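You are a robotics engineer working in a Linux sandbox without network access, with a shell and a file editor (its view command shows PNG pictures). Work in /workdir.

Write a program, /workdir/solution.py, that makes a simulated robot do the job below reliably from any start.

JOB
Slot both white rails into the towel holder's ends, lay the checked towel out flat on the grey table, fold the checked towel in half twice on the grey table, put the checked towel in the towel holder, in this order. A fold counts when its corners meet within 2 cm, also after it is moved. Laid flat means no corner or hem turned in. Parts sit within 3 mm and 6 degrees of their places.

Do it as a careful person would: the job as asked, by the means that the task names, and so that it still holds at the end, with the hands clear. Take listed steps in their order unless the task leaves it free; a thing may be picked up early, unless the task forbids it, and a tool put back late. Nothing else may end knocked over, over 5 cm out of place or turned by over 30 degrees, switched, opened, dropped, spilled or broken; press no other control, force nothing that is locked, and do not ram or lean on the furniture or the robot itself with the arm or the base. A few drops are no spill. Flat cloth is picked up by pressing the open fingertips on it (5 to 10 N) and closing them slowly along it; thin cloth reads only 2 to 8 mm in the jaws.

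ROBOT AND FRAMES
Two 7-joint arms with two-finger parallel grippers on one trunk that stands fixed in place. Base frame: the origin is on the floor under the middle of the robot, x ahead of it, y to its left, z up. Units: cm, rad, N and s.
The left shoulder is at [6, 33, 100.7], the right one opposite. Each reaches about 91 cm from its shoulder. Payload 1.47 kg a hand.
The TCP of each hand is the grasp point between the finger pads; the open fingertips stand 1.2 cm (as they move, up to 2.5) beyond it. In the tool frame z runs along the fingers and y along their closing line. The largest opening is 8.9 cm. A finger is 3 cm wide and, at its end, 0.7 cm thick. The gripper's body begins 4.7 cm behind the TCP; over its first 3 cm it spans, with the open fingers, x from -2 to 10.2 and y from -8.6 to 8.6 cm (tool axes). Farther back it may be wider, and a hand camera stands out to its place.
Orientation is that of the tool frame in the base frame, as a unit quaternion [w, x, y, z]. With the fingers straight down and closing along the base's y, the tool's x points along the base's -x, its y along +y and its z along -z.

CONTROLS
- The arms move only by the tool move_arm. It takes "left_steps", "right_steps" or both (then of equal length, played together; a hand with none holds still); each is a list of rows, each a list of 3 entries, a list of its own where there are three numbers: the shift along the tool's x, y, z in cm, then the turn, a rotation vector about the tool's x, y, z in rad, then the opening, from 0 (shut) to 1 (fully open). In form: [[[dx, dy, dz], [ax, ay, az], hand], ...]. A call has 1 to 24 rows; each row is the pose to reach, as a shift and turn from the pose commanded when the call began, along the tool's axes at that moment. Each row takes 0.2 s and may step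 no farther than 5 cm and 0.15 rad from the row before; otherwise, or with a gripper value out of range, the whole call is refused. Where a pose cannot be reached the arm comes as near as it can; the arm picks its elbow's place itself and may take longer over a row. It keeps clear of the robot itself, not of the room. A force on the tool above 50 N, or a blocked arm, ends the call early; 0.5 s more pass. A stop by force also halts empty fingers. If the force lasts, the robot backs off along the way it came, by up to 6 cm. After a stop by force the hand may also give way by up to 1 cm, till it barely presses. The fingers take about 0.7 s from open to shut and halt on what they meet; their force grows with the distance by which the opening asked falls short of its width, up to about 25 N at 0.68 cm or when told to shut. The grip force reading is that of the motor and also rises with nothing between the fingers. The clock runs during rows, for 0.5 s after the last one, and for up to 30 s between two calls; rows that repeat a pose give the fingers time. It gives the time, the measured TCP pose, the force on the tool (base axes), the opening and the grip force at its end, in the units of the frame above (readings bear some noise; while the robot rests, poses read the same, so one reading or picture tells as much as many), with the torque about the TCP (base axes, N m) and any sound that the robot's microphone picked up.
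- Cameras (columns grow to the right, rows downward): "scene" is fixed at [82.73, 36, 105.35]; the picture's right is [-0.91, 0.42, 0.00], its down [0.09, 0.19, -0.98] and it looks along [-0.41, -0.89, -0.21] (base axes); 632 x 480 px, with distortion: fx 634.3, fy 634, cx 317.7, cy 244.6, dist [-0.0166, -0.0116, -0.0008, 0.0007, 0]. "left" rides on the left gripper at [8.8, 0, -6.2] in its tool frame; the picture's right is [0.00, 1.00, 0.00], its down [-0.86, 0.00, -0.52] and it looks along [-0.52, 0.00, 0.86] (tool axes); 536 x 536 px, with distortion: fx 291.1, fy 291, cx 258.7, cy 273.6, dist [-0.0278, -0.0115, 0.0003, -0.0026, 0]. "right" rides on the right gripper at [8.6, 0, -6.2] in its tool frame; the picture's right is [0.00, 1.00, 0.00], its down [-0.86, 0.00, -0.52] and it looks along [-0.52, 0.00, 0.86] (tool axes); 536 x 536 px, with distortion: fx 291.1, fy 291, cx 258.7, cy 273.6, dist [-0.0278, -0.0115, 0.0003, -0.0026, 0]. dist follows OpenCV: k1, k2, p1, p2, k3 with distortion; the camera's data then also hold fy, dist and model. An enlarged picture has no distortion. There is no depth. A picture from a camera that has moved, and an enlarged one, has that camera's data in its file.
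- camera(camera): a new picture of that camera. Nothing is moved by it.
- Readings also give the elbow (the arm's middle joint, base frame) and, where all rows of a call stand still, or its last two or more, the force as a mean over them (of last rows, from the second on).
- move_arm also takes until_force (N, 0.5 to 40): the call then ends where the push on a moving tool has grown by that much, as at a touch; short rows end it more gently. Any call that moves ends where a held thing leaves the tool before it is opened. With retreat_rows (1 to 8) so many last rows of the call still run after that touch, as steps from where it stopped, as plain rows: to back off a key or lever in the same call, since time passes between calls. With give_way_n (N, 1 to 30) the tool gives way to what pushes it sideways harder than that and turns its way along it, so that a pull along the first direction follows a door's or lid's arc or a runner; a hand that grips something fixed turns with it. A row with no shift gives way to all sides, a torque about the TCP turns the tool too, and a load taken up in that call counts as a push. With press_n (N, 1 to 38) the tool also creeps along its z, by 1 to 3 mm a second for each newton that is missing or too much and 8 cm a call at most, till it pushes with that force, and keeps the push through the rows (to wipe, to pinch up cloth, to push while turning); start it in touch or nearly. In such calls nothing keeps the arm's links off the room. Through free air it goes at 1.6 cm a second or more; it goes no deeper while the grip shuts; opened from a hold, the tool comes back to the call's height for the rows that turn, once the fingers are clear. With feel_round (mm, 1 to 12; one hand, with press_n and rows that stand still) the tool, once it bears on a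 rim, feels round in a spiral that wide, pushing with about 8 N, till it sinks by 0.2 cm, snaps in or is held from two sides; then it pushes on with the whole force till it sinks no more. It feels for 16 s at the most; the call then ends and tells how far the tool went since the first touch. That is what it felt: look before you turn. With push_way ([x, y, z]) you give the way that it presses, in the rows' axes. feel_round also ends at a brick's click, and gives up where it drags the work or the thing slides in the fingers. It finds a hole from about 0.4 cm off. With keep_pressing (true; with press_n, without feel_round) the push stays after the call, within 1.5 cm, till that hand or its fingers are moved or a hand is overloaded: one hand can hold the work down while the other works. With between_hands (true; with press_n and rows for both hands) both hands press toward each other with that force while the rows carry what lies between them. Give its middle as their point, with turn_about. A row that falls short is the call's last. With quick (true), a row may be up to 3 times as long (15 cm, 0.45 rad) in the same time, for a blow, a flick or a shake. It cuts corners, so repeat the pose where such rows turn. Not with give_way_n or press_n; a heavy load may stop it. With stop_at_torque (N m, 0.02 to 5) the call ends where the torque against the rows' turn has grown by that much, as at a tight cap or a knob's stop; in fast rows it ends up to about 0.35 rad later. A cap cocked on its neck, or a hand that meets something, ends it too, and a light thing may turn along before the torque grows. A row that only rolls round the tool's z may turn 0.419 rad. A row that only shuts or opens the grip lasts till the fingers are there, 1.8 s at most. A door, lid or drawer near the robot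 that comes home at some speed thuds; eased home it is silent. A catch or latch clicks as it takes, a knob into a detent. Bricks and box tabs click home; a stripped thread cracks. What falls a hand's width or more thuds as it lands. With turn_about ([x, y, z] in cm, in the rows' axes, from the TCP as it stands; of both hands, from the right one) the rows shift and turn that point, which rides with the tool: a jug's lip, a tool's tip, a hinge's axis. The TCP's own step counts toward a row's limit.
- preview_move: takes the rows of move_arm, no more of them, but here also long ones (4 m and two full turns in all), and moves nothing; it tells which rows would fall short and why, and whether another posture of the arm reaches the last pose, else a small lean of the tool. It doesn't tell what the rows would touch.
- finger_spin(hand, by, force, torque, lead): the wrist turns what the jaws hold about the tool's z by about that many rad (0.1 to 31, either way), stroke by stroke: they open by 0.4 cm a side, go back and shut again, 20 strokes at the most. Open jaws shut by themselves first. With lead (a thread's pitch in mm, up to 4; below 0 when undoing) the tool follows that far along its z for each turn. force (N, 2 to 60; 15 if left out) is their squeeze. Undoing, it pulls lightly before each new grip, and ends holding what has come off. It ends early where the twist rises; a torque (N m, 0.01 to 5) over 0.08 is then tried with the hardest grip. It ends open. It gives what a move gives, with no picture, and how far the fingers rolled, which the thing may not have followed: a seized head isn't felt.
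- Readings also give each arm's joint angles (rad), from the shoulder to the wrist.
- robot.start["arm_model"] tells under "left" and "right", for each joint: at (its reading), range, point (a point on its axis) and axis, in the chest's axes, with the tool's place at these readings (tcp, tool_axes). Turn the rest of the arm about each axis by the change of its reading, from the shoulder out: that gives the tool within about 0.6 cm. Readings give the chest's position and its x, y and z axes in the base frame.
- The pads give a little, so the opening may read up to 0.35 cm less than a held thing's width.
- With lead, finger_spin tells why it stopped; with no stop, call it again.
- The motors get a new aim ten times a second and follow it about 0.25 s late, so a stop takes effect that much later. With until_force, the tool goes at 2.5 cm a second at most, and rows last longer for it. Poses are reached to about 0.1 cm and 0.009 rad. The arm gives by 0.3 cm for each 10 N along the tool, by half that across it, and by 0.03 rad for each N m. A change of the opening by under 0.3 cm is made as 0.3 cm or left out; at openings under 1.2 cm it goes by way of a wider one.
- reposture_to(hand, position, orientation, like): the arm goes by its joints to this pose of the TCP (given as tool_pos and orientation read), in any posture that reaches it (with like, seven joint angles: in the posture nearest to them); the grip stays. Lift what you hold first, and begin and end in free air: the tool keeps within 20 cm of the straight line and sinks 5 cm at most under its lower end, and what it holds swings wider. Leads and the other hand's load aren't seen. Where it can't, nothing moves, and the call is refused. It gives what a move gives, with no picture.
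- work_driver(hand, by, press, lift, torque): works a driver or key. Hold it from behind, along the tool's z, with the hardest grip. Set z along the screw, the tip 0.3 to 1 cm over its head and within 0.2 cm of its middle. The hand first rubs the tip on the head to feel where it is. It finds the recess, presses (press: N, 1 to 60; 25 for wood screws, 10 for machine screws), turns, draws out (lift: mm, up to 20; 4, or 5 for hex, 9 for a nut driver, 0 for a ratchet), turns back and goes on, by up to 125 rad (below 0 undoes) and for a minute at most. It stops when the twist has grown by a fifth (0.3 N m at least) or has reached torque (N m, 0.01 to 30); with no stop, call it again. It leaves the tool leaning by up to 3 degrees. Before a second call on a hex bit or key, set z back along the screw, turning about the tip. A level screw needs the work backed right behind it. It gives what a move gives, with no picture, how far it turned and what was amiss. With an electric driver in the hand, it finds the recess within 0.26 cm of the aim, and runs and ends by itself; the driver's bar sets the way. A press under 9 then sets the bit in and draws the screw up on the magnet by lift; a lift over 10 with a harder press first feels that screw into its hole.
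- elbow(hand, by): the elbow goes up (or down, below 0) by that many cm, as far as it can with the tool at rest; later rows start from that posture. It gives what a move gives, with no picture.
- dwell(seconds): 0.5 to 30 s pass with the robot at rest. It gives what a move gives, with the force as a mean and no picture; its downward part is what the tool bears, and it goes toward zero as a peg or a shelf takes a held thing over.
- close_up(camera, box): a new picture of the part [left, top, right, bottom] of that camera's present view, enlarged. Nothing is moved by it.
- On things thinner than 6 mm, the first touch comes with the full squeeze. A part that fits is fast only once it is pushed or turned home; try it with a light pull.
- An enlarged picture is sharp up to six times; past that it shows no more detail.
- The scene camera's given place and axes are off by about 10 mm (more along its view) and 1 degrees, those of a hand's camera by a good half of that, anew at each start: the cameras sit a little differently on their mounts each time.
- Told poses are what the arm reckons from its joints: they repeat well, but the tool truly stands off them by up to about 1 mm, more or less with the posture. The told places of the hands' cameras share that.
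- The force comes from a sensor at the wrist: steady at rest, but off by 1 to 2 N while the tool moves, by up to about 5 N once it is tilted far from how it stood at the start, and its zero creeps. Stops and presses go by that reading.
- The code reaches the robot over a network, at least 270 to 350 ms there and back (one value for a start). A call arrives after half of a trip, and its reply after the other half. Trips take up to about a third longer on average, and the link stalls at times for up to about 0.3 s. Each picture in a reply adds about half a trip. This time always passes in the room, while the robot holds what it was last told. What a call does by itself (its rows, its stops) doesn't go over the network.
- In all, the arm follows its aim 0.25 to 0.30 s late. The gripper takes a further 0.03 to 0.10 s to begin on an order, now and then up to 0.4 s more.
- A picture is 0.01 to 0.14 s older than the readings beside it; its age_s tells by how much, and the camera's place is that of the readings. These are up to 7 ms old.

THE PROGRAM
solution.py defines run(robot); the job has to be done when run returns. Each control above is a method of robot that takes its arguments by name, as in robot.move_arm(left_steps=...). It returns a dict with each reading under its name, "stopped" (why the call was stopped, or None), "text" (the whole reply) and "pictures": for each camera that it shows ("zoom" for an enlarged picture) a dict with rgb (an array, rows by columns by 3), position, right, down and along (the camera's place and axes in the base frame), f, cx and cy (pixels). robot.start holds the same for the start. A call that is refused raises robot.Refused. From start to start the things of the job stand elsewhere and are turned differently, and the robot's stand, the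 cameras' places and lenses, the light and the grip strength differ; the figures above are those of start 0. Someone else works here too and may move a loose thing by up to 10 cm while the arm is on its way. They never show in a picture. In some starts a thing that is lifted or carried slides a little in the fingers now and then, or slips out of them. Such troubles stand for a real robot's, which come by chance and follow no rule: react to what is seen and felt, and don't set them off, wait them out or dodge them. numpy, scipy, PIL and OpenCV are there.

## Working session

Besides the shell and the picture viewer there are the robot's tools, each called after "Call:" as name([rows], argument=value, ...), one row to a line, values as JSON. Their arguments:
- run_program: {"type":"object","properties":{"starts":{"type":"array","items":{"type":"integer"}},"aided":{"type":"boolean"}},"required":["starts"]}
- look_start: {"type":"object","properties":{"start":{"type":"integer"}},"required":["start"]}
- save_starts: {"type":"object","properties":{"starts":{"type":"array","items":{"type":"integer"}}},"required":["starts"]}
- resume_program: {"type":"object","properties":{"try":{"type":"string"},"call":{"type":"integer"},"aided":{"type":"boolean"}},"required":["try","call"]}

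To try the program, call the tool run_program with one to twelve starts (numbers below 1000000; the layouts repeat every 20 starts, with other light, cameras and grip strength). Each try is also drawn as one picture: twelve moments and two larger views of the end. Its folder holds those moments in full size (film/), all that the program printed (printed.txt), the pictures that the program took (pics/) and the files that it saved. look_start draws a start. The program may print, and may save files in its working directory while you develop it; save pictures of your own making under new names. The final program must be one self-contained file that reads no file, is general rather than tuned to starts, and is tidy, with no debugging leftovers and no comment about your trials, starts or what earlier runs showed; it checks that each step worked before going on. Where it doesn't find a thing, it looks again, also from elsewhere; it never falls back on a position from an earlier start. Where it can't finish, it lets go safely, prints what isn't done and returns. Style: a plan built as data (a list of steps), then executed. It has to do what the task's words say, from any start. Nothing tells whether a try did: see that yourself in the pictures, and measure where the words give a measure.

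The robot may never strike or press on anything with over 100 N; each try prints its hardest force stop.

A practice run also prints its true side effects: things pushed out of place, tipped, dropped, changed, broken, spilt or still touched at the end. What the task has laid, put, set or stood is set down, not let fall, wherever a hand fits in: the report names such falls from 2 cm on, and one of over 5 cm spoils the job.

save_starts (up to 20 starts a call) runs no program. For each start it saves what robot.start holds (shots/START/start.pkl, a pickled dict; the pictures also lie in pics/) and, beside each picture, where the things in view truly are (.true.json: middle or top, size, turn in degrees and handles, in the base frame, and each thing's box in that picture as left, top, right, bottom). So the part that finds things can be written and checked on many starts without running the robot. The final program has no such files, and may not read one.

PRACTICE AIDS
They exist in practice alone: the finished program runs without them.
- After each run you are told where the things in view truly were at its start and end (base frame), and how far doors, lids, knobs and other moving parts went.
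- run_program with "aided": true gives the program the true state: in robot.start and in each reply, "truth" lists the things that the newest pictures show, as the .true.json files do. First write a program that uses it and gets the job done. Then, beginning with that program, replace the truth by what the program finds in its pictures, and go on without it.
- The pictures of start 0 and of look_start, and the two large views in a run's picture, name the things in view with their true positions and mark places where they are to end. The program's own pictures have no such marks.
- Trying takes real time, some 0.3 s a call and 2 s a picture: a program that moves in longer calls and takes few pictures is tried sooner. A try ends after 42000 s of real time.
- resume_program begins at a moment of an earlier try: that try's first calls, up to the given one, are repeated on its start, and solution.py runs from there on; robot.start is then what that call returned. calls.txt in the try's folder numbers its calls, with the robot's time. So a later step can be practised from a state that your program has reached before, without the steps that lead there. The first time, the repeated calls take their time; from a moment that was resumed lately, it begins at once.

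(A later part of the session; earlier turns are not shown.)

```bash
cd /workdir; cat src/60_towel.py
```

```text
# ---------------------------------------------------------------- spreading the towel

SIDE = {"left": 1, "right": -1}
PRESS = 7.0
PINCH_GAP, PINCH_DEPTH, PINCH_INSET = 4.3, 4.1, 1.7
CORNER_DEPTH = {"left": 3.3, "right": PINCH_DEPTH}
HOVER_Z = TABLE_Z + 9
CORNER_DROP, HEM_DROP = 52.0, 47.0
CLOSEST_LOW, CLOSEST_HIGH, UPRIGHT_REACH, LEANING_REACH = 22.0, 13.0, 70.5, 85.0
EASY_TWIST, DRAG_HALF, BLUNT, EAR = 1.7, 14.0, 0.75, 1.2
PEEL = ((4, 5), (11, 8), (19, 6), (24, 3.5), (19, 7), (11, 9), (4, 6), (0.8, 2))
ONE_LAYER, ONE_FOLD, MANY_LAYERS = 0.09, 0.17, 0.65
CAMERAS_INWARD = {"left": PI / 2, "right": 3 * PI / 2}
Needs = collections.namedtuple("Needs", "turns zones spans")
LANE = Needs((-0.05, 0.55), (("anything", 5, (24, 24, 17, 17)), ("low things", 6, (24, 24, 17, 17)), ("tall things", 2, (9, 28, 19, 19))),
             ((SHOULDER["left"], (22, 12), 46, 74), (SHOULDER["right"], (22, -12), 46, 74)))


class TowelHands:
    """The ways in which the hands take cloth up and let it go. turns holds each hand's yaw against the way ahead."""

    def __init__(self, arms):
        self.arms = arms
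        self.turns = dict.fromkeys(HANDS, PI)

    def pair(self, spot, half, height, lean=0.0, gap=0.0):
        """Both hands side by side across a spot, their fingertips so high over the table.

        They lean ahead alike: by the given angle, or as far as the reach of either needs.
        """
        points, way = {hand: at_height(spot.at(0, SIDE[hand] * half), TABLE_Z + height) for hand in HANDS}, heading(spot.angle)
        needed = max(lean_to_reach(hand, points[hand] + [0, 0, 2.5], way=way) @ way for hand in HANDS)
        return {hand: fingertips_at(hand, points[hand], spot.angle + self.turns[hand], gap, max(lean, min(needed, 0.8)) * way)
                for hand in HANDS}

    def work_jaws(self, hands, gaps, rise=0.0, **options):
        """Takes the jaws through these openings; opening jaws keep their tips at one height."""
        start = {hand: (self.arms.pos(hand) + [0, 0, rise], self.arms.axes(hand)) for hand in hands}
        self.arms.play([{hand: (pos + axes[:, 2] * max(tip_length(gaps[0]) - tip_length(gap), 0), axes, gap)
                         for hand, (pos, axes) in start.items()} for gap in gaps], **options)

    def descend(self, leg, ground=TABLE_Z):
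        """Lowers the hands to the cloth; they stop where they meet something."""
        if not self.arms.go(leg, step=1.2, until_force=8) and max(self.arms.fingertips(hand)[2] for hand in leg) > ground + 3:
            self.raise_hands(leg)
            raise Missed("the fingers met something on their way to the towel")

    @staticmethod
    def over(places, z, gap):
        """The leg that has the fingertips at this height over their places, each a point and a yaw."""
        return {hand: fingertips_at(hand, at_height(point, z), yaw, gap) for hand, (point, yaw) in places.items()}

    def touch_down(self, places, gap, ground=TABLE_Z):
        self.arms.go(self.over(places, HOVER_Z, gap), rest=1)
        self.descend(self.over(places, TABLE_Z + 0.4, gap), ground)

    def pinch(self, places, gap, least=ONE_FOLD, most=math.inf, ground=TABLE_Z):
        """Presses the open fingertips on the cloth and closes them along it."""
        arms = self.arms
        self.touch_down(places, gap, ground)
        self.work_jaws(places, [gap, *np.linspace(gap, 1.4, 6), 0.0], press_n=PRESS)
        log("pinch", [(hand, arms.fingertips(hand), arms.width(hand), arms.force(hand)[2], arms.here(hand).lean) for hand in places])
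        if any(excess(arms.width(hand), least, most) for hand in places):
            self.unpinch(places, gap, HOVER_Z)
            raise Missed("a pinch caught too little cloth or too much")
        arms.holding |= set(places)

    def unpinch(self, hands, gap, z=HOVER_Z + 6):
        """Opens the jaws while they press, which draws the pinched ridge flat again, and lifts the hands."""
        self.arms.holding -= set(hands)
        self.work_jaws(hands, [0.0] * 3 + [*np.linspace(1.4, gap, 7), gap], press_n=PRESS)
        self.raise_hands(hands, z)

    def move(self, *legs, **options):
        """Moves with cloth in the jaws, and makes sure that it is still there."""
        whole_way = self.arms.go(*legs, **options)
        log("  moved", self.arms.readings["t"], [(hand, self.arms.fingertips(hand), self.arms.width(hand)) for hand in sorted(self.arms.holding)])
        if any(self.arms.width(hand) < 0.07 for hand in self.arms.holding):
            raise Slipped("the towel has left the jaws")
        return whole_way

    def release(self, hands):
        self.arms.holding -= set(hands)
        self.arms.go({hand: self.arms.shifted(hand, 0, PINCH_GAP) for hand in hands})
        self.raise_hands(hands)

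    def raise_hands(self, hands, z=HOVER_Z + 6):
        arms = self.arms
        arms.go({hand: arms.shifted(hand, np.array([0, 0, max(0.0, z - arms.fingertips(hand)[2])])) for hand in hands})

    def swing(self, stroke, rows=6):
        """Swings the hanging towel by this stroke and back, in so many rows, so that corners caught in its folds fall out."""
        start = {hand: (self.arms.pos(hand), self.arms.axes(hand)) for hand in self.arms.holding}
        self.arms.play([{hand: (pos + at_height(stroke * (1 - math.cos(phase)) / 2, 0), axes, 0.0) for hand, (pos, axes) in start.items()}
                        for phase in np.arange(1, 3 * rows + 1) * 2 * PI / rows], quick=True)
        self.arms.settle(1.0)


class Spreader(TowelHands):
    """Finds the towel, opens it out and lays it flat.

    As long as they are known, hems is the way along which its hems lie, and top_corner a true corner that lies on top.
    ears holds the ways in which those corners point that were tucked under before the towel was turned over.
    """

    def __init__(self, arms, eye):
        super().__init__(arms)
        self.eye = eye
        self.holder = self.table = self.lane = self.where = self.cloth = self.half = self.hems = self.top_corner = None
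        self.strung_out = self.hem_near = False
        self.ears = []

    def survey(self, holder):
        """Finds the towel and the free part of the table, and chooses the lane in which it is to lie."""
        middle = np.array([52.0, holder.centre[1] + 40])
        views = [self.eye.look(middle + [0, aside], 55) for aside in (-10, 14)]
        self.holder, self.table = holder, Table(views, middle, holder)
        self.lane = next(self.table.spots(*LANE))
        self.where = self.lane.centre

    def follow(self, holder):
        """Surveys the table afresh if the holder has been moved."""
        if np.linalg.norm(holder.to_world(BOX_CORNERS * HOLDER_SIZE)[:, None] - self.holder.to_world(BOX_CORNERS * HOLDER_SIZE), axis=2).min(1).max() > 1.5:
            self.survey(holder)

    def observe(self, distance=46, z=CLOTH_Z):
        """The whole towel as seen from above; it is looked for all round where it was last."""
        self.arms.park(["left"])
        others = [self.lane.centre, self.holder.centre[:2], self.lane.at(-10, 25), self.lane.at(20), self.lane.at(-20)]
        for _ in range(8):
            try:
                view = self.eye.look(self.where, distance)
                cloth = Cloth(view, self.where, self.table.edge, z)
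                dump("cloth", (view, self.where))
            except Trouble:
                if not others:
                    raise
                self.where, distance = others.pop(0), 55
                continue
            self.where = cloth.centre
            if not len(cloth.cut_at):
                self.cloth = cloth
                log("cloth", cloth.centre, cloth.area, [round(c.flaw, 1) for c in cloth.corners()[:4]])
                return cloth
            self.where, distance = 0.8 * cloth.centre + 0.2 * cloth.cut_at.mean(0), min(distance + 5, 58)
        raise Trouble("the towel could not be brought into view")

    def glance(self, point, height):
        """The towel near a point, seen from the right while the left hand holds it."""
        self.arms.go({"right": fingertips_at("right", at_height(point + [0, -2], TABLE_Z + height), PI / 2, FULL_GAP)}, rest=1)
        view = self.eye.snap()
        dump("cloth", (view, point))
        truth()
        return Cloth(view, point, self.table.edge)

    def corner_grips(self, hand, corner, extra):
        """The ways to pinch a corner, each a cost, a point, a yaw and the turn that then points the cloth at the other hand.

        The jaws close along an edge, as the weave runs.
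        """
        lane, lead, other = self.lane, corner.inward, self.arms.here(HANDS[hand == "left"])
        if hand == "right":
            lead = max([lead, *corner.edges], key=lambda way: way @ (self.arms.fingertips("left")[:2] - corner.tip))
        for (along, across), half_turns in itertools.product((corner.edges, corner.edges[::-1]), (0, 1)):
            point = corner.tip + (CORNER_DEPTH[hand] + extra / 2) * along + (PINCH_INSET + extra) * across
            yaw = nearest_turn(angle_of(along) - PI / 2 + half_turns * PI, easy_yaw(hand, point), 2 * PI)
            aim = fingertips_at(hand, at_height(point, TABLE_Z), yaw, PINCH_GAP)
            tight = 1 - self.table.room(Spot(point, yaw).border(10.5, 4, 7.5, 7.5), "tall things").min()
            far = stretch(hand, aim.pos, orientation(yaw, aim.lean)) - WRIST_RANGE
            crowded = 12 - math.dist(point - LENS[0] * heading(yaw), other.pos[:2] - LENS[0] * heading(other.yaw))
            easy = easy_yaw(hand, lane.at(-8, SIDE[hand] * 14))
            wanted = nearest_turn(yaw + lane.angle - SIDE[hand] * PI / 2 - angle_of(lead), easy if hand == "left" else yaw, 2 * PI)
            held = np.clip(wanted, easy - EASY_TWIST, easy + EASY_TWIST)
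            yield (0.15 * (yaw - easy_yaw(hand, point))**2 + 12 * abs(aim.lean @ along) +
                   1.5 * aim.lean @ aim.lean + max(tight, 0) + max(far, 0) + max(crowded, 0) / 3 + max(2 - self.table.room(point), 0) +
                   abs(wanted - held) + 0.3 * abs(along @ lead)), point, yaw, held - lane.angle

    def pinch_corner(self, hand, find_corners, complaint):
        """Pinches the handiest corner that is found, and gives it. After a miss it looks again, tries another way and asks less of the grip."""
        tried = []
        for extra, least, most in ((0.0, ONE_FOLD, MANY_LAYERS), (0.0, ONE_LAYER, MANY_LAYERS), (1.2, ONE_LAYER, math.inf)):
            ways = [(2 * corner.flaw + cost + sum(4 * math.cos(yaw - old_yaw)**2 + 1 for old, old_yaw in tried if math.dist(old, point) < 7),
                     corner, point, yaw, turn)
                    for corner in find_corners() for cost, point, yaw, turn in self.corner_grips(hand, corner, extra)]
            if not ways:
                raise Trouble(complaint)
            corner, point, yaw, self.turns[hand] = min(ways, key=lambda way: way[0])[1:]
            log("grip", hand, point, yaw, self.turns[hand])
            with contextlib.suppress(Missed, OutOfReach):
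                self.pinch({hand: (point, yaw)}, PINCH_GAP, least, most)
                return corner
            self.raise_hands([hand])
            tried.append((point, yaw))
        raise Trouble("the towel's corner cannot be pinched")

    def tips(self, hand, point, height):
        return {hand: fingertips_at(hand, at_height(point, TABLE_Z + height), self.lane.angle + self.turns[hand], 0.0)}

    def abreast(self, ahead, half, height):
        return self.pair(self.lane.moved(ahead), half, height)

    def distances(self, spot, half):
        """How far the hands would be from their shoulders, on either side of a spot."""
        return [np.linalg.norm(spot.at(0, SIDE[hand] * half) - SHOULDER[hand][:2]) for hand in HANDS]

    def nearest(self, ahead, half, least):
        """The place along the lane, no nearer than ahead, that keeps both hands so far from their shoulders."""
        while min(self.distances(self.lane.moved(ahead), half)) < least:
            ahead += 1
        return ahead

    def fetch(self, cloth):
        """Brings a towel that lies in or by the holder back to the lane, if possible by a corner."""
        arms, top = self.arms, self.top_corner
        points, depth = cloth.chart.points[cloth.mask], ndimage.distance_transform_edt(cloth.mask)[cloth.mask] * cloth.chart.cell
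        to_rim = abs((abs(self.holder.to_local(at_height(points, TABLE_Z))[:, :2]) - [SLOT_OFFSET - 2, HOLDER_SIZE[1] / 2]).max(1))
        if top:
            merit = 3 * np.minimum(to_rim, 3.8) - np.linalg.norm(points - top.tip - [PINCH_INSET + 0.3, PINCH_DEPTH] @ top.edges, axis=1)
        else:
            merit = np.minimum(to_rim, 8) + np.minimum(depth, 4)
        point, self.hems, self.top_corner = points[np.argmax(merit)], None, None
        self.pinch({"right": (point, closing_yaw("right", point, heading(self.holder.angle)))}, PINCH_GAP if top else 6.0, ground=RIM_Z)
        self.turns["right"] = PI
        self.move({"right": arms.shifted("right", at_height((cloth.centre - point) / 2, 48))}, self.tips("right", self.lane.at(-5, -5), 55), step=3)
        self.put_down()

    def heap_corners(self):
        """The corners of the towel as it lies. If it has been strung out, the end that hung lowest is a true one."""
        cloth = self.observe()
        if self.top_corner and cloth.gap_to(self.top_corner.tip) > 3:
            self.top_corner = None
        if (abs(self.holder.to_local(at_height(cloth.centre, TABLE_Z))[:2]) < HOLDER_SIZE[:2] / 2 + 6).all():
            self.fetch(cloth)
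            cloth = self.observe()
        self.arms.park(["right"])
        if self.top_corner:
            return [self.top_corner]
        corners, tail = cloth.corners(), cloth.tip_toward(-heading(self.lane.angle))
        return corners + [replace(tail, flaw=min(tail.flaw, 0.4) if self.strung_out else 9.0)]

    def take_corner(self):
        """Takes a corner with the left hand, and notes whether its hem will hang on the robot's side of the diagonal."""
        edges = self.pinch_corner("left", self.heap_corners, "no corner of the towel is in sight").edges
        self.hem_near = self.hems is not None and abs(edges[0] @ self.hems) > abs(edges[1] @ self.hems)
        log("hem near", self.hem_near, self.hems)
        self.strung_out, self.hems, self.top_corner = False, None, None

    def swing_by_corner(self, hand):
        middle = self.lane.at(-6)
        stroke = 24 * SIDE[hand] * left_of(outward(hand, middle))
        self.move({hand: self.arms.shifted(hand, np.array([0, 0, 12]))}, self.tips(hand, middle - stroke / 2, CORNER_DROP + 5), step=3, rest=1)
        self.swing(stroke)

    def take_diagonal(self):
        """Hangs the towel from the left hand, brushes its lowest corner along the table and takes that with the right."""
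        line = Spot(self.lane.at(-9, -3), self.lane.angle + 1.1).moved(26)
        self.swing_by_corner("left")
        self.move(self.tips("left", line.at(-39), CORNER_DROP + 4), step=2.5, rest=3)
        self.move(self.tips("left", line.at(-37), CORNER_DROP), self.tips("left", line.at(-21), CORNER_DROP - 6),
< truncated lines 260-264 >
...e.centre))
            return [corner] if math.dist(corner.tip, line.centre) > 22 else []

        self.pinch_corner("right", tail, "the towel does not hang from a corner")

    def tauten(self, spot):
        """Draws the hands apart till the cloth between them pulls; gives half of a span that is just short of that."""
        self.move({"right": self.arms.shifted("right", np.array([0, 0, 8]))}, self.pair(spot, 11.3, 32), step=3)
        self.move(self.pair(spot, 26, 32), step=0.5, until_force=4)
        span = np.linalg.norm(self.arms.fingertips("left") - self.arms.fingertips("right"))
        log("taut", span, self.arms.force("left"), self.arms.force("right"))
        return span / 2 - 0.5

    def lay_flaps(self, spot, way):
        """Lays the two corners that hang between the hands on the table, and frees the right hand.

        They point ahead (way 1) or back (-1), so that the one that ends the left hand's hem lies on top.
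        """
        line = spot.moved(0, self.half - 24.5)
        self.move(self.pair(line.moved(8), self.half, 37), step=2.5, rest=1)
        self.arms.settle()
        self.swing(-9 * heading(line.angle), 4)
        self.move(self.pair(line.moved(16 * way), self.half, 33), step=2, rest=2)
        self.arms.settle()
        self.move(*[self.pair(line.moved(ahead * way), self.half, height) for ahead, height in ((-5, 22), (-16, 11))], step=2.5)
        with contextlib.suppress(OutOfReach):
            self.move({**self.tips("left", spot.at(-15 * way, 24), 12 - way), **self.tips("right", spot.at(-17 * way, -11), 2)}, step=2.5)
        self.release(["right"])

    def take_hem(self):
        """Stretches the diagonal, and then trades the right hand's corner for the one next to the left hand's.

        If only the other corner lies open, the left hand lets go, so that the work can start afresh from that one.
        """
        spot, way = self.lane.moved(self.nearest(-21, 11, CLOSEST_LOW) + 17), -1 if self.hem_near else 1

        def next_corner():
            corners = self.glance(spot.at(2 * way, 3), 30).corners()
            log("flaps", [(np.round(spot.locate(c.tip), 1), c.flaw) for c in corners[:5]])
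            found = [corner for corner in corners if corner.flaw < 4 and math.dist(spot.locate(corner.tip) * np.array([0.7, 1]), (way, 9)) < 8.5]
            if not found and corners and corners[0].flaw < 1:
                self.move({"left": self.arms.shifted("left", [0, 0, TABLE_Z + 2 - self.arms.fingertips("left")[2]])}, step=2)
                self.release(["left"])
                self.hems = heading(spot.angle + 0.6 * way)
            return found

        self.half = self.tauten(spot.moved(-2))
        if self.half > TOWEL_WIDTH / 2:
            self.lay_flaps(spot, way)
            self.pinch_corner("right", next_corner, "no corner lies next to the held one")
            self.half = self.tauten(spot.moved(-2))
        if excess(self.half, TOWEL_WIDTH / 2 - 7, TOWEL_WIDTH / 2):
            raise Trouble("the corners in hand do not end one hem")

    def hang(self):
        """Lifts the towel clear by both hands and swings it out."""
        self.move(self.abreast(self.nearest(-24, self.half, CLOSEST_LOW) + 14, self.half, HEM_DROP + 2), step=3, rest=1)
        self.swing(-14 * heading(self.lane.angle))

    def lay_back(self):
        """Lays the towel down toward the robot, so that its free hem lies open; the rest piles up at the lane's near end."""
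        half, lane = self.half, self.lane
        self.hang()
        start = self.farthest(half, 73)
        run = min(start - 20 - self.nearest(-26, half, CLOSEST_LOW), 36)
        path = [(start - 20, 38), (start - 20 - run, 38 - run), (start - 20 - run + min(36 - run, 6), 2)]
        self.move(self.abreast(start, half, HEM_DROP), step=2.5, rest=3)
        self.arms.settle()
        self.move(*[self.abreast(ahead, half, height) for ahead, height in path], step=2.5)
        self.release(HANDS)
        self.where, self.hems = lane.at(start - 17 - run / 2), left_of(heading(lane.angle))

    def drag(self, spot, half, distance):
        """Presses the closed fingertips on the cloth beside a spot, and draws it so far ahead."""
        def over(ahead, height, wider=0):
            return self.pair(spot.moved(ahead), half + wider, height)

        if max(self.distances(spot.moved(max(distance, 0)), half)) > LEANING_REACH:
            raise Missed("the towel cannot be drawn so far")
        self.turns = dict(CAMERAS_INWARD)
        self.arms.go(over(-5, 20, 3), over(0, 7), rest=1)
        self.descend(over(0, 0.4))
        self.arms.go(*[over(ahead, 0.1) for ahead in [0, 0, *np.linspace(0, distance, min(8 + round(abs(distance)), 22))]], press_n=PRESS)
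        log("dragged", [(hand, self.arms.fingertips(hand), self.arms.force(hand), self.arms.here(hand).lean) for hand in HANDS])
        self.raise_hands(HANDS)
        self.where = self.where + distance * heading(spot.angle)

    def farthest(self, half, reach):
        """The last place along the lane that keeps both hands within this reach of their shoulders."""
        return max(ahead for ahead in range(-20, 27) if max(self.distances(self.lane.moved(ahead), half)) < reach)

    def lay_away(self, aside):
        """Lays the towel down away from the robot, and undoes the pinches by opening the jaws while they press.

        aside is how far the middle between the hands lies to the left of the towel's.
        """
        def at(ahead, height, lean=0.0):
            return self.pair(self.lane.moved(ahead, aside), self.half, height, lean)

        start = self.nearest(-33, self.half, CLOSEST_HIGH)
        end = min(self.farthest(self.half, UPRIGHT_REACH - 2), max(start + 47, 15))
        self.move(at(start, 45), step=2, rest=3)
        self.move(at(start + 2, 42), at(start + 14, 36.5), at(end - 1, 3.2, 0.6), step=2.5)
        self.arms.holding.clear()
        self.arms.go(at(end - 1.6, 0.6, 0.6), at(end, 0.5, 0.45), at(end, 0.4), step=0.8)
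        self.unpinch(HANDS, PINCH_GAP + 0.5)
        self.where = self.lane.at(end - 19)

    def inset(self, cloth, hem, hand):
        """How far from the towel's side a hand pinches the hem: farther in if that corner is turned in or lies by something."""
        corner = hem.moved(0, SIDE[hand] * TOWEL_WIDTH / 2)
        for inset in PINCH_INSET + np.array([0, 2.7, 4.7])[int(cloth.gap_to(corner.centre) > 1.2):]:
            if self.table.room(corner.moved(-PINCH_DEPTH, -SIDE[hand] * inset).border(4, 4, 1.5, 1.5), "low things").min() > 0.9:
                break
        return inset

    def take_far_hem(self):
        """Lifts the towel by its far hem; gives how far the middle between the hands lies to the left of the hem's.

        A hem beyond the upright hands' reach is drawn nearer first.
        """
        for _ in range(4):
            hem = self.cloth.hem_toward(heading(self.lane.angle))
            if hem is None:
                raise Trouble("the towel's far hem does not lie open")
            insets = {hand: self.inset(self.cloth, hem, hand) for hand in HANDS}
            aside = (insets["right"] - insets["left"]) / 2
            spot, half = hem.moved(-PINCH_DEPTH, aside), (TOWEL_WIDTH - sum(insets.values())) / 2
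            self.half, self.turns = half - 0.2, dict(CAMERAS_INWARD)
            beyond = max(self.distances(spot, half)) - UPRIGHT_REACH
            log("relay", hem.centre, hem.angle, insets, beyond)
            if beyond > 0:
                self.drag(hem.moved(-15), DRAG_HALF - 1.5, -1.1 * beyond - 3)
            else:
                self.arms.go(self.pair(spot.moved(-5), half + 2, 20, gap=PINCH_GAP))
                with contextlib.suppress(Missed):
                    self.pinch({hand: (spot.at(0, SIDE[hand] * half), spot.angle + self.turns[hand]) for hand in HANDS}, PINCH_GAP)
                    self.move(self.pair(spot.moved(-5), self.half, 12), step=3)
                    return aside
            self.observe()
        raise Trouble("the towel's far hem cannot be pinched")

    def relay(self):
        """Takes the towel by its far hem and lays it out."""
        aside = self.take_far_hem()
        self.hang()
        self.lay_away(aside)

    def turn_over(self):
        """Lays the towel down on its other face, so that what was tucked under comes to lie on top."""
        log("turn over")
        self.ears = [2 * self.lane.angle + PI - spot.angle for spot in self.blunt_corners()]
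        self.take_far_hem()
        self.lay_back()

    def far_hem(self):
        """The middle of the laid towel's far hem, facing outward, and how far a part of that hem lags behind."""
        cloth = self.cloth
        right, left = sorted(sorted(cloth.quadrangle()[0], key=lambda corner: self.lane.locate(corner)[0])[2:],
                             key=lambda corner: self.lane.locate(corner)[1])
        hem = Spot((left + right) / 2, angle_of(left - right) - PI / 2)
        right, *between, left = (cloth.outline[np.argsort(np.linalg.norm(cloth.outline - hem.at(0, aside), axis=1))[:20]].mean(0)
                                 for aside in np.linspace(-DRAG_HALF, DRAG_HALF, 9))
        hem = Spot((left + right) / 2, angle_of(left - right) - PI / 2)
        if math.cos(hem.angle - self.lane.angle) < 0.9:
            raise Missed("the towel lies askew")
        log("far hem", hem.centre, hem.angle, np.linalg.norm(left - right), [hem.locate(point)[0] for point in between])
        return hem, -min(hem.locate(point)[0] for point in between)

    def smooth(self):
        """Draws the towel straight, and to the middle of the lane, by the very edge of its far hem."""
        hem = self.far_hem()[0]
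        slack = TOWEL_LENGTH - side_lengths(self.cloth.quadrangle()[0])[::2].min()
        short = TOWEL_LENGTH / 2 - self.lane.locate(hem.centre)[0]
        log("smooth", slack, short)
        self.drag(hem.moved(-0.8), DRAG_HALF, np.clip(max(short, slack + 2), 3, 16))

    def uncurl(self):
        """If a part of the far hem stands up, draws the towel back, so that it falls over outward."""
        hem, lag = self.far_hem()
        if lag > 0.55:
            self.drag(hem.moved(-15), DRAG_HALF - 1.5, -4.5)
        else:
            self.smooth()

    def turn_out(self, spot, run):
        """Passes a fingertip outward closely over a corner, which lays over a tip that is turned in on top.

        If that tip still stands, the jaws take it and peel the corner back by it, which bends it the other way.
        """
        def cost(hand, yaw):
            room = self.table.room(Spot(spot.centre, yaw).border(10.5, 4, 7.5, 7.5), "tall things").min()
            return (excess(math.dist(spot.centre, SHOULDER[hand][:2]), 30, UPRIGHT_REACH - 5) + max(1 - room, 0) +
                    abs(nearest_turn(yaw - easy_yaw(hand, spot.centre), 0, 2 * PI)))

        hand, yaw = min(itertools.product(HANDS, (spot.angle + PI / 2, spot.angle - PI / 2)), key=lambda way: cost(*way))

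        def over(inward, height, gap=0.0):
            return {hand: fingertips_at(hand, at_height(spot.at(-inward), TABLE_Z + height), yaw, gap)}

        self.arms.park([HANDS[hand == "left"]])
        with contextlib.suppress(OutOfReach):
            self.arms.go(over(run, 15), over(run, 5))
            self.descend(over(run, 0.7))
            log("flick", hand, spot.centre, run, self.arms.fingertips(hand), self.arms.here(hand).lean)
            self.arms.go(over(0.6, 0.7), step=0.6, until_force=5)
            self.arms.go(over(0.6, 2.5), over(EAR, 2.5, 3.5), rest=2)
            self.descend(over(EAR, 0.35, 3.5))
            self.arms.go(*[over(EAR, 0.35, gap) for gap in (2.8, 2.1, 1.4, 0.0)], rest=2)
            log("ear", self.arms.fingertips(hand), self.arms.width(hand))
            if self.arms.width(hand) > 0.05:
                self.arms.go(*[over(*stage) for stage in PEEL], step=2, rest=1)
                log("peeled", self.arms.width(hand))
        self.release([hand])

    def blunt_corners(self):
        """Those corners of the laid towel that look blunt or are known to be bent, each facing outward."""
        corners = self.cloth.quadrangle()[0]
        spots = [Spot(corner, angle_of(unit(corner - before) + unit(corner - after)))
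                 for corner, before, after in zip(corners, np.roll(corners, 1, 0), np.roll(corners, -1, 0))]
        return [spot for spot in spots
                if BLUNT - 0.1 < self.cloth.gap_to(spot.centre) < 5 or any(math.cos(spot.angle - way) > 0.8 for way in self.ears)]

    def turn_out_corners(self):
        spots, self.ears = self.blunt_corners(), []
        for spot in spots:
            self.turn_out(spot, 2.5 + 2 * self.cloth.gap_to(spot.centre))

    def is_flat(self):
        corners, stray = self.observe().quadrangle()
        truth()
        log("flat?", side_lengths(corners), stray, [self.cloth.gap_to(corner) for corner in corners], corners.ravel())
        return stray < BLUNT and (abs(side_lengths(corners) - [TOWEL_LENGTH + 0.15, TOWEL_WIDTH] * 2) < [0.65, 0.9] * 2).all()

    def lay_flat(self):
        """Lays the towel down and smooths it, again and again, till it is seen to be flat."""
        remedies = ([self.relay, self.uncurl, self.smooth, self.turn_out_corners, self.turn_over] * 3)[:-1]
        self.ears = []
        while not self.is_flat() or self.ears:
            if not remedies:
                raise Trouble("the towel does not come to lie flat")
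            with contextlib.suppress(Missed):
                remedies.pop(0)()

    def string_out(self, hand):
        """Lays the towel that hangs from this hand along the lane, so that its lowest end lies open."""
        start = self.nearest(-27, 0, CLOSEST_LOW)
        end = max(ahead for ahead in range(-20, 21) if np.linalg.norm(self.lane.at(ahead) - SHOULDER[hand][:2]) < 82)
        self.swing_by_corner(hand)
        self.move(self.tips(hand, self.lane.at(start), CORNER_DROP + 4), step=2.5, rest=3)
        self.move(*[self.tips(hand, self.lane.at(ahead), height)
                    for ahead, height in ((start + 2, CORNER_DROP), (start + 18, CORNER_DROP - 7), (end, 2.5))], step=2.5)
        self.strung_out, self.hems = True, None

    def put_down(self):
        """Frees the hands. If one still holds the towel, it first strings it out in the lane."""
        arms = self.arms
        keepers = [hand for hand in HANDS if hand in arms.holding and arms.width(hand) > 0.07][:1]
        arms.holding = set(keepers)
        others = [hand for hand in HANDS if hand not in keepers]
        self.where, self.top_corner, self.turns = self.lane.centre, None, dict.fromkeys(HANDS, PI)
        with contextlib.suppress(OutOfReach):
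            self.release(others)
        arms.park(others)
        for hand in keepers:
            with contextlib.suppress(Slipped, OutOfReach):
                self.string_out(hand)
            self.release([hand])
        arms.park(keepers)
```

```bash
cd /workdir; cat src/40_rails.py; cat src/90_plan.py
```

```text
# ---------------------------------------------------------------- slotting the rails

ENTRY_TILT = 0.047
ENTRY_SWINGS = (0.0, 0.009, -0.009)
CARRY_CLEARANCE, FINGER_ROOM = 2.0, 4.4
SIGHT_HEIGHT, SIGHT_SHORT, SIGHT_INWARD = 0.8, 1.8, 3.8
END_PLAY = (HOLDER_SIZE[1] - 2 * BOARD - RAIL_SIZE[0]) / 2
SEARCH_SPOTS = [(50, -48), (50, -15), (45, -70), (70, -40), (50, 10)]
HANDOVER_SPOT, HANDOVER_ROLL = np.array([44.0, -4.0, 94.0]), -0.62


def rail_held(point, turn=(0, 0, 0)):
    """A rail in the axes of a hand that grips this point of it, turned so from straight onto its top edge."""
    tool = Rotation.from_euler("zyx", turn).as_matrix() @ np.diag([1.0, -1.0, -1.0])
    return replace(rail_at((0, 0), 0), centre=-np.asarray(point, float) @ tool, axes=tool.T, play=IN_JAWS)


BY_FACES = rail_held([3, 0, 1.1])
BY_EDGES = rail_held([3, -1.65, 0], (0, 0, PI / 2))
BY_FAR_END = rail_held([-8, 0, 1.3], (PI, -0.5, 0))


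def hand_for(held, rail, back=0.0, gap=None):
    """The hand's pose that has the rail as held, or so far back from that."""
    axes = rail.axes @ held.axes.T
    return replace(Aim.of(rail.centre - axes @ (held.centre + [0, 0, back]), axes), gap=gap)


class HolderWork:
    """Keeps track of the holder and slots its rails, with the right hand."""

    def __init__(self, arms, eye):
        self.arms, self.eye = arms, eye
        self.holder = self.overview = self.held = None
        self.loose, self.filled = [], []

    def search(self):
        for spot in SEARCH_SPOTS:
            self.holder = spot_holder(self.eye.look(spot, 55), spot)
            if self.holder:
                return
        raise Trouble("the towel holder is not in sight")

    def view_from_above(self):
        """A picture with the holder in its middle; the holder's rough pose is taken from it."""
        for _ in range(4):
            if self.holder is None:
                self.search()
            before = self.holder
            view = self.eye.look(before.centre, 38, closing_yaw("right", before.centre, heading(before.angle)))
            self.holder = spot_holder(view, before.centre)
            if self.holder:
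                self.holder = holder_at(self.holder.centre, nearest_turn(self.holder.angle, before.angle))
                if np.linalg.norm(self.holder.centre - before.centre) < 5:
                    return view
        raise Trouble("the towel holder could not be brought into view")

    def calibrate(self):
        """Finds how the camera really sits on its mount, from pictures of the holder taken all round."""
        views = [self.view_from_above()]
        bodies = [self.holder] + spot_rails(views[0], self.holder)
        centre = self.holder.centre[:2]
        for turn, distance, aside in ((-PI / 2, 30, 0), (-0.3, 42, 11), (0.3, 42, -11), (PI / 2, 24, 0)):
            yaw = easy_yaw("right", centre) + turn
            views.append(self.eye.look(centre + aside * left_of(heading(yaw)), distance, yaw))
        bodies, mount, shares = fit_bodies(views, bodies, np.zeros(6), True, (20, 12, 6, 3, 2, 2))
        log("calibrated", mount, shares, bodies[0].centre, math.degrees(bodies[0].angle))
        if shares[0] < 0.55 or max(abs(mount) / MOUNT_SPREAD) > 4:
            raise Trouble("the pictures of the towel holder do not agree")
        self.eye.mount, self.holder = mount, bodies[0]

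    def inspect(self):
        """Looks where the holder is, whether the rails pushed home are still there, and where loose ones are.

        A loose rail that lies across the holder or near an end comes first, since it is in the other's way.
        """
        self.overview = self.view_from_above()
        self.holder, share = locate_holder(self.overview, self.holder)
        if share < 0.4:
            raise Trouble("the towel holder's outline could not be made out")
        self.filled = [end for end in self.filled if is_seated(self.overview, self.holder, end)]
        self.loose = sorted(spot_rails(self.overview, self.holder, self.filled), reverse=True,
                            key=lambda rail: abs(math.sin(rail.angle - self.holder.angle)) + abs(self.holder.to_local(rail.centre)[0]) / 20)
        log("inspect", share, self.holder.centre, self.filled, [self.holder.to_local(b.centre) for b in self.loose])

    def choose_way(self):
        """Which slot the first loose rail goes to, the wall that the camera is to be over, and the yaw to grip with.

        The turn on the way is to pass by the other rail, and the wrist is to stay well within its range.
        """
        rail, ways = self.loose[0], []
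        for end, half_turns, side in itertools.product({1, -1} - set(self.filled), (0, 1), (1, -1)):
            spot = self.holder.to_world([end * (SLOT_OFFSET - SIGHT_INWARD), 0, 0])
            yaw = nearest_turn(rail.angle + half_turns * PI, easy_yaw("right", rail.centre), 2 * PI)
            turn = nearest_turn(self.holder.angle + side * PI / 2 - yaw, 0, 2 * PI)
            swept = at_height([spot[:2] + along * heading(yaw + share * turn)
                               for along in range(-10, 11) for share in np.linspace(0, 1, 10)], TABLE_Z)
            crosses = any((abs(other.to_local(swept)[:, :2]) < RAIL_SIZE[:2] / 2 + 0.3).all(1).any()
                          for other in self.loose[1:])
            strain = max(abs(yaw - easy_yaw("right", rail.centre)), abs(yaw + turn - easy_yaw("right", spot)))
            ways.append((strain + 10 * (strain > 2.45) + 2 * crosses + 0.2 * abs(turn), end, side, yaw))
        return min(ways)[1:]

    def examine_rail(self, yaw):
        """The first loose rail's full pose, from pictures of both its sides; its x points against the yaw."""
        rough = rail_at(self.loose[0].centre, yaw + PI)
        views = [self.overview] + [self.eye.look(rough.centre[:2] + aside * left_of(heading(yaw)), 30, yaw)
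                                   for aside in (13, -13)]
        slotted = [replace(rail_in_slot(self.holder, end), play=FIXED) for end in self.filled]
        dump("examine", (views, rough, self.loose[1:] + slotted + [self.holder]))
        rail, share = locate_rail(views, rough, self.loose[1:] + slotted + [self.holder])
        if share < 0.5:
            raise Trouble("the rail could not be made out")
        return rail

    def grip(self, hand, held, rail, width):
        """Comes onto the rail from 4.5 cm away and shuts the jaws on it."""
        arms = self.arms
        arms.go({hand: hand_for(held, rail, 4.5, width + 2.6)})
        if not arms.go({hand: hand_for(held, rail)}, until_force=6):
            raise Trouble("the fingers met something on their way to the rail")
        arms.go({hand: arms.shifted(hand, 0, gap=0)})
        if abs(arms.width(hand) - width) > 0.35:
            raise Trouble("the rail is not in the jaws")
        arms.holding = {hand}

    def draw_from_wall(self, rail, inward):
        """Presses the shut fingertips on a rail, and slides it so far toward the holder's middle."""
        arms, yaw = self.arms, closing_yaw("right", rail.centre, inward)
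        top = rail.to_world(BOX_CORNERS * RAIL_SIZE)[:, 2].max()
        arms.go({"right": fingertips_at("right", at_height(rail.centre, RIM_Z + 3), yaw, 0.0)}, rest=1)
        arms.go({"right": fingertips_at("right", at_height(rail.centre, top - 0.3), yaw, 0.0)}, until_force=3)
        pos, axes = arms.pos("right"), arms.axes("right")
        arms.play([{"right": (pos + share * inward, axes, 0.0)} for share in [0, 0, 0, *np.linspace(0, 1, 12)]], press_n=5)
        arms.go({"right": arms.shifted("right", np.array([0, 0, 5]))})

    def pick_rail(self, yaw):
        """Takes up the first loose rail by its faces, with one end under the camera."""
        rail = self.examine_rail(yaw)
        upright = rail.axes[2, 2] > 0.7
        self.held, width = (BY_FACES, RAIL_SIZE[1]) if upright else (BY_EDGES, RAIL_SIZE[2])
        _, aside, height = self.holder.to_local(hand_for(self.held, rail).pos)
        if width / 2 + FINGER_ROOM > HOLDER_SIZE[1] / 2 - abs(aside) > 0 and height < HOLDER_SIZE[2]:
            self.draw_from_wall(rail, (math.copysign(3.6, aside) - aside) * self.holder.axes[:, 1])
            raise Trouble("the rail lay too near the holder's wall")
        self.arms.go({"right": hand_for(self.held, rail, 10, FULL_GAP)}, rest=1)
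        bodies = [replace(rail, play=ON_TABLE if upright else FALLEN)] + self.loose[1:] + [self.holder]
        bodies, _, shares = fit_bodies([self.eye.snap()], bodies, self.eye.mount)
        log("near", shares, rail.to_local(bodies[0].centre), self.holder.to_local(bodies[-1].centre))
        if shares[0] < 0.4 or np.linalg.norm(bodies[0].centre - rail.centre) > 1.2:
            raise Trouble("the rail is no longer where it was")
        self.grip("right", self.held, rail, width)
        self.lift_clear()
        if not upright:
            self.turn_upright()

    def turn_upright(self):
        """Passes a rail that is held by its edges to the left hand, and takes it back by its faces."""
        arms = self.arms
        level = replace(BY_FACES, centre=HANDOVER_SPOT, axes=level_axes(-PI / 2))
        rolled = level.moved([0, 0, 0, HANDOVER_ROLL, 0, 0])
        arms.go({"right": replace(arms.here("right"), pos=at_height(arms.pos("right"), HANDOVER_SPOT[2]))},
                {"right": hand_for(BY_EDGES, rolled), "left": hand_for(BY_FAR_END, rolled, 14)}, step=3)
        self.grip("left", BY_FAR_END, rolled, RAIL_SIZE[1])
        arms.go({"right": hand_for(BY_EDGES, rolled, gap=7)}, {"right": hand_for(BY_EDGES, rolled, 9)})
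        arms.go({"right": hand_for(BY_FACES, level, 12), "left": hand_for(BY_FAR_END, level)})
        self.grip("right", BY_FACES, level, RAIL_SIZE[1])
        self.held = BY_FACES
        arms.go({"left": hand_for(BY_FAR_END, level, gap=4)}, {"left": hand_for(BY_FAR_END, level, 9)},
                {"left": PARKED["left"]})

    def rail_in_hand(self):
        axes = self.arms.axes("right")
        return replace(self.held, centre=self.arms.pos("right") + axes @ self.held.centre, axes=axes @ self.held.axes)

    def lift_clear(self):
        """Lifts the rail straight up till it is clear of the holder's rim."""
        lowest = self.rail_in_hand().to_world(BOX_CORNERS * RAIL_SIZE)[:, 2].min()
        rise = np.array([0, 0, max(0.0, RIM_Z + CARRY_CLEARANCE - lowest)])
        self.arms.go({"right": self.arms.shifted("right", rise)}, step=1.2)

    def over_slot(self, slot, height, short=0.0, tilt=0.0, inward=0.0, swing=0.0):
        """The move that has the rail's end under the camera so high above the rim and so far short of home.

        slot names the holder's end and the wall that the camera is over. tilt raises the rail's other end and
        swing moves it aside.
        """
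        end, side = slot
        axes = self.holder.axes @ level_axes(swing - side * PI / 2) @ Rotation.from_euler("y", tilt).as_matrix()
        corner = self.holder.to_world([end * (SLOT_OFFSET - inward), side * (short - RAIL_SIZE[0] / 2),
                                       HOLDER_SIZE[2] + height])
        rail = replace(self.held, centre=corner - axes @ (RAIL_SIZE * [0.5, 0, -0.5]), axes=axes)
        return {"right": hand_for(self.held, rail)}

    def carry(self, slot):
        """Brings the rail along the holder, and then turns it across, beside its slot."""
        spot = self.holder.to_world([slot[0] * (SLOT_OFFSET - SIGHT_INWARD), 0, 0])
        lengthwise = self.holder.axes[:, 0] * self.holder.axes[:, 0].dot(spot - self.rail_in_hand().centre)
        self.arms.go({"right": self.arms.shifted("right", lengthwise)},
                     self.over_slot(slot, CARRY_CLEARANCE, SIGHT_SHORT, inward=SIGHT_INWARD), step=2)

    def measure(self):
        """Sees in one picture how the rail sits in the jaws and where the holder is; gives how far the rail slid."""
        if self.arms.width("right") < RAIL_SIZE[1] / 2:
            raise Slipped("the rail has left the jaws")
        expected, views, mount = self.rail_in_hand(), [self.eye.snap()], self.eye.mount
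        rail, holder = fit_bodies(views, [expected, holder_at(self.holder.centre, self.holder.angle)], mount, reaches=(40, 20, 10))[0]
        (rail, holder), _, shares = fit_bodies(views, [rail, replace(holder, play=CLOSE_BY)], mount, reaches=(5, 2, 2))
        log("held", shares, expected.to_local(rail.centre), np.degrees(Rotation.from_matrix(expected.axes.T @ rail.axes).as_rotvec()), self.holder.to_local(holder.centre))
        if min(shares) < 0.4:
            raise Trouble("the rail and its slot could not be made out")
        axes, ends = self.arms.axes("right"), RAIL_SIZE * [[0.5, 0, 0], [-0.5, 0, 0]]
        self.holder = holder
        self.held = replace(rail, centre=(rail.centre - self.arms.pos("right")) @ axes, axes=axes.T @ rail.axes)
        if self.held.to_local([[1.5, 0, 2.5], [-1.5, 0, 2.5]])[:, 2].min() < -RAIL_SIZE[2] / 2 - 0.1:
            raise Trouble("the rail sits too deep in the jaws")
        return np.linalg.norm(rail.to_world(ends) - expected.to_world(ends), axis=1).max()

    def sight(self, slot):
        """Holds the rail just over the rim beside its slot till it is seen to sit still in the jaws.

        The camera stays inside the wall, whose outer face would mirror the table when seen at a glancing angle.
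        """
        for _ in range(4):
            self.arms.go(self.over_slot(slot, SIGHT_HEIGHT, SIGHT_SHORT, inward=SIGHT_INWARD), step=1.5, rest=2)
            if self.measure() < 0.7:
                return
            self.lift_clear()
        raise Trouble("the rail keeps sliding in the jaws")

    def push_home(self, slot, swing):
        """Dips one end of the rail into its slot, sets it against the wall, levels it and lowers it.

        Tells whether it went all the way down.
        """
        arms = self.arms

        def pose(*arguments):
            return self.over_slot(slot, *arguments, swing=swing)

        arms.go(pose(0.45, 0.3, ENTRY_TILT), step=1, rest=1)
        arms.go(pose(0.45, 0.3, ENTRY_TILT), rest=1)
        levelled = pose(-1.1, -END_PLAY / 2)
        arms.go(pose(-0.65, 0.3, ENTRY_TILT), pose(-0.65, -END_PLAY / 2, ENTRY_TILT), levelled,
                step=0.15, until_force=5)
        log("in", swing, arms.pos("right") - levelled["right"].pos, arms.force("right"), arms.readings["right_torque"])
        if arms.pos("right")[2] < levelled["right"].pos[2] + 0.5:
            arms.go(pose(-1.5), pose(FLOOR_Z - RIM_Z - 0.8), step=0.3, until_force=7)
        log("home", arms.pos("right") - pose(FLOOR_Z - RIM_Z)["right"].pos, arms.force("right"))
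        return arms.pos("right")[2] < pose(FLOOR_Z - RIM_Z)["right"].pos[2] + 0.45

    def stand_back(self):
        """Stands the held rail lengthwise in the holder, away from the other loose one."""
        aside = sum(-math.copysign(4.0, self.holder.to_local(other.centre)[1]) for other in self.loose[1:])
        angle = nearest_turn(self.holder.angle, easy_yaw("right", self.holder.centre) + PI)
        spot = self.holder.to_world([0, aside, 0])
        self.lift_clear()
        self.arms.go({"right": hand_for(self.held, rail_at(spot, angle, RIM_Z + CARRY_CLEARANCE))}, step=2)
        self.arms.go({"right": hand_for(self.held, rail_at(spot, angle, FLOOR_Z - 1))}, step=0.4, until_force=6)

    def insert(self, slot):
        """Tries the rail in its slot, each time measured afresh and swung a little differently."""
        self.carry(slot)
        for swing in ENTRY_SWINGS:
            self.sight(slot)
            if self.push_home(slot, swing):
                return
            self.lift_clear()
        raise Trouble("the rail does not go into its slot")

    def slot_rail(self):
        """Slots a loose rail; if it will not go in, it is stood back in the holder."""
        arms = self.arms
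        if not self.loose:
            raise Trouble("no loose rail is in sight")
        end, side, yaw = self.choose_way()
        try:
            self.pick_rail(yaw)
            self.insert((end, side))
            self.filled.append(end)
        except Trouble as trouble:
            if arms.holding == {"right"} and not isinstance(trouble, Slipped):
                self.stand_back()
            raise
        finally:
            arms.holding.clear()
            arms.go({"right": arms.shifted("right", 0, gap=arms.width("right") + 2.6)},
                    {"right": arms.shifted("right", np.array([0, 0, 10]))})

    def fill(self, count):
        """Slots another rail, unless so many are in already."""
        if len(self.filled) < count:
            self.slot_rail()
            self.inspect()
        self.require(count)

    def require(self, count):
        if len(self.filled) < count:
            raise Trouble("a rail is not seen in its slot")

    def confirm(self):
        """Looks afresh where the holder is and that both rails are in."""
        self.inspect()
        self.require(2)


# ---------------------------------------------------------------- the plan

PATIENCE = 2400.0
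FAILED_FITS = (ValueError, IndexError, cv2.error)


@dataclass
class Step:
    """act raises Trouble unless it has worked. The hands are then freed, and the work goes back to a named step.

    Where back_to names several, they take turns from one failure to the next.
    """
    name: str
    act: Callable
    free_hands: Callable
    back_to: list
    tries: int = 8


def clear_away(arms):
    """Opens both hands and takes them away from the work."""
    arms.holding.clear()
    arms.go({hand: arms.shifted(hand, 0, FULL_GAP) for hand in HANDS})
    arms.park()


def make_plan(arms):
    eye = Eye(arms)
    work, spreader = HolderWork(arms, eye), Spreader(arms, eye)
    folder = Folder(arms, spreader)
    stower = Stower(arms, folder, work)
    clear, put_down = partial(clear_away, arms), spreader.put_down
    log(keep(arms, eye, work, spreader, folder, stower))
    aside, rails, survey = "take the hands aside", "find the rails", "find room on the table"
    hang, flat, stowed = "take the towel by a corner", "lay the towel flat", "see that it lies folded in the holder"
    half, quarter = "see that the first fold meets", "see that the second fold meets"
    return [
        Step(aside, arms.park, clear, [aside]),
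        Step("calibrate the camera", work.calibrate, clear, [aside]),
        Step(rails, work.inspect, clear, [rails]),
        Step("slot the first rail", partial(work.fill, 1), clear, [rails]),
        Step("slot the second rail", partial(work.fill, 2), clear, [rails]),
        Step(survey, lambda: spreader.survey(work.holder), clear, [survey]),
        Step(hang, spreader.take_corner, put_down, [hang]),
        Step("take the opposite corner", spreader.take_diagonal, put_down, [hang], 12),
        Step("take it by a hem", spreader.take_hem, put_down, [hang], 12),
        Step("lay it down by that hem", spreader.lay_back, put_down, [hang]),
        Step(flat, spreader.lay_flat, put_down, [hang]),
        Step("pinch its middle", folder.pinch_single, put_down, [flat]),
        Step("fold it in half", partial(folder.fold, FIRST_FOLD), put_down, [hang]),
        Step(half, partial(folder.check, HALF), clear, [half, hang]),
        Step("pinch its new middle", folder.pinch_double, put_down, [half, hang], 12),
        Step("fold it in half again", partial(folder.fold, SECOND_FOLD), put_down, [hang]),
        Step("look at the holder again", stower.confirm_holder, clear, [rails]),
        Step(quarter, partial(folder.check, QUARTER), clear, [quarter, hang]),
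        Step("slide the folded towel up to the holder", stower.line_up, clear, [quarter]),
        Step("gather its closed edge", stower.scoop, clear, [quarter]),
        Step("draw it into the holder", stower.tow, put_down, [quarter]),
        Step(stowed, stower.check, clear, [stowed, hang]),
        Step("take the hands clear", clear, clear, [stowed]),
    ]


def execute(plan, arms):
    """Works through the plan; gives the steps that are left undone."""
    names, failures, index = [step.name for step in plan], collections.Counter(), 0
    while index < len(plan):
        step = plan[index]
        try:
            log(begin(step))
            step.act()
            index += 1
        except (Trouble, *FAILED_FITS) as trouble:
            print(f"Could not {step.name}: {trouble}.")
            log("TROUBLE", repr(trouble))
            with contextlib.suppress(Trouble):
                step.free_hands()
            index = names.index(step.back_to[failures[step.name] % len(step.back_to)])
            failures[step.name] += 1
            if failures[step.name] == step.tries or arms.readings["t"] > PATIENCE:
                break
    return plan[index:]


def run(robot):
    arms = Arms(robot)
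    undone = execute(make_plan(arms), arms)
    if undone:
        with contextlib.suppress(Trouble):
            clear_away(arms)
        print("Not done: " + "; ".join(step.name for step in undone) + ".")
    else:
        print("The rails are slotted, and the folded towel is in the holder.")
```

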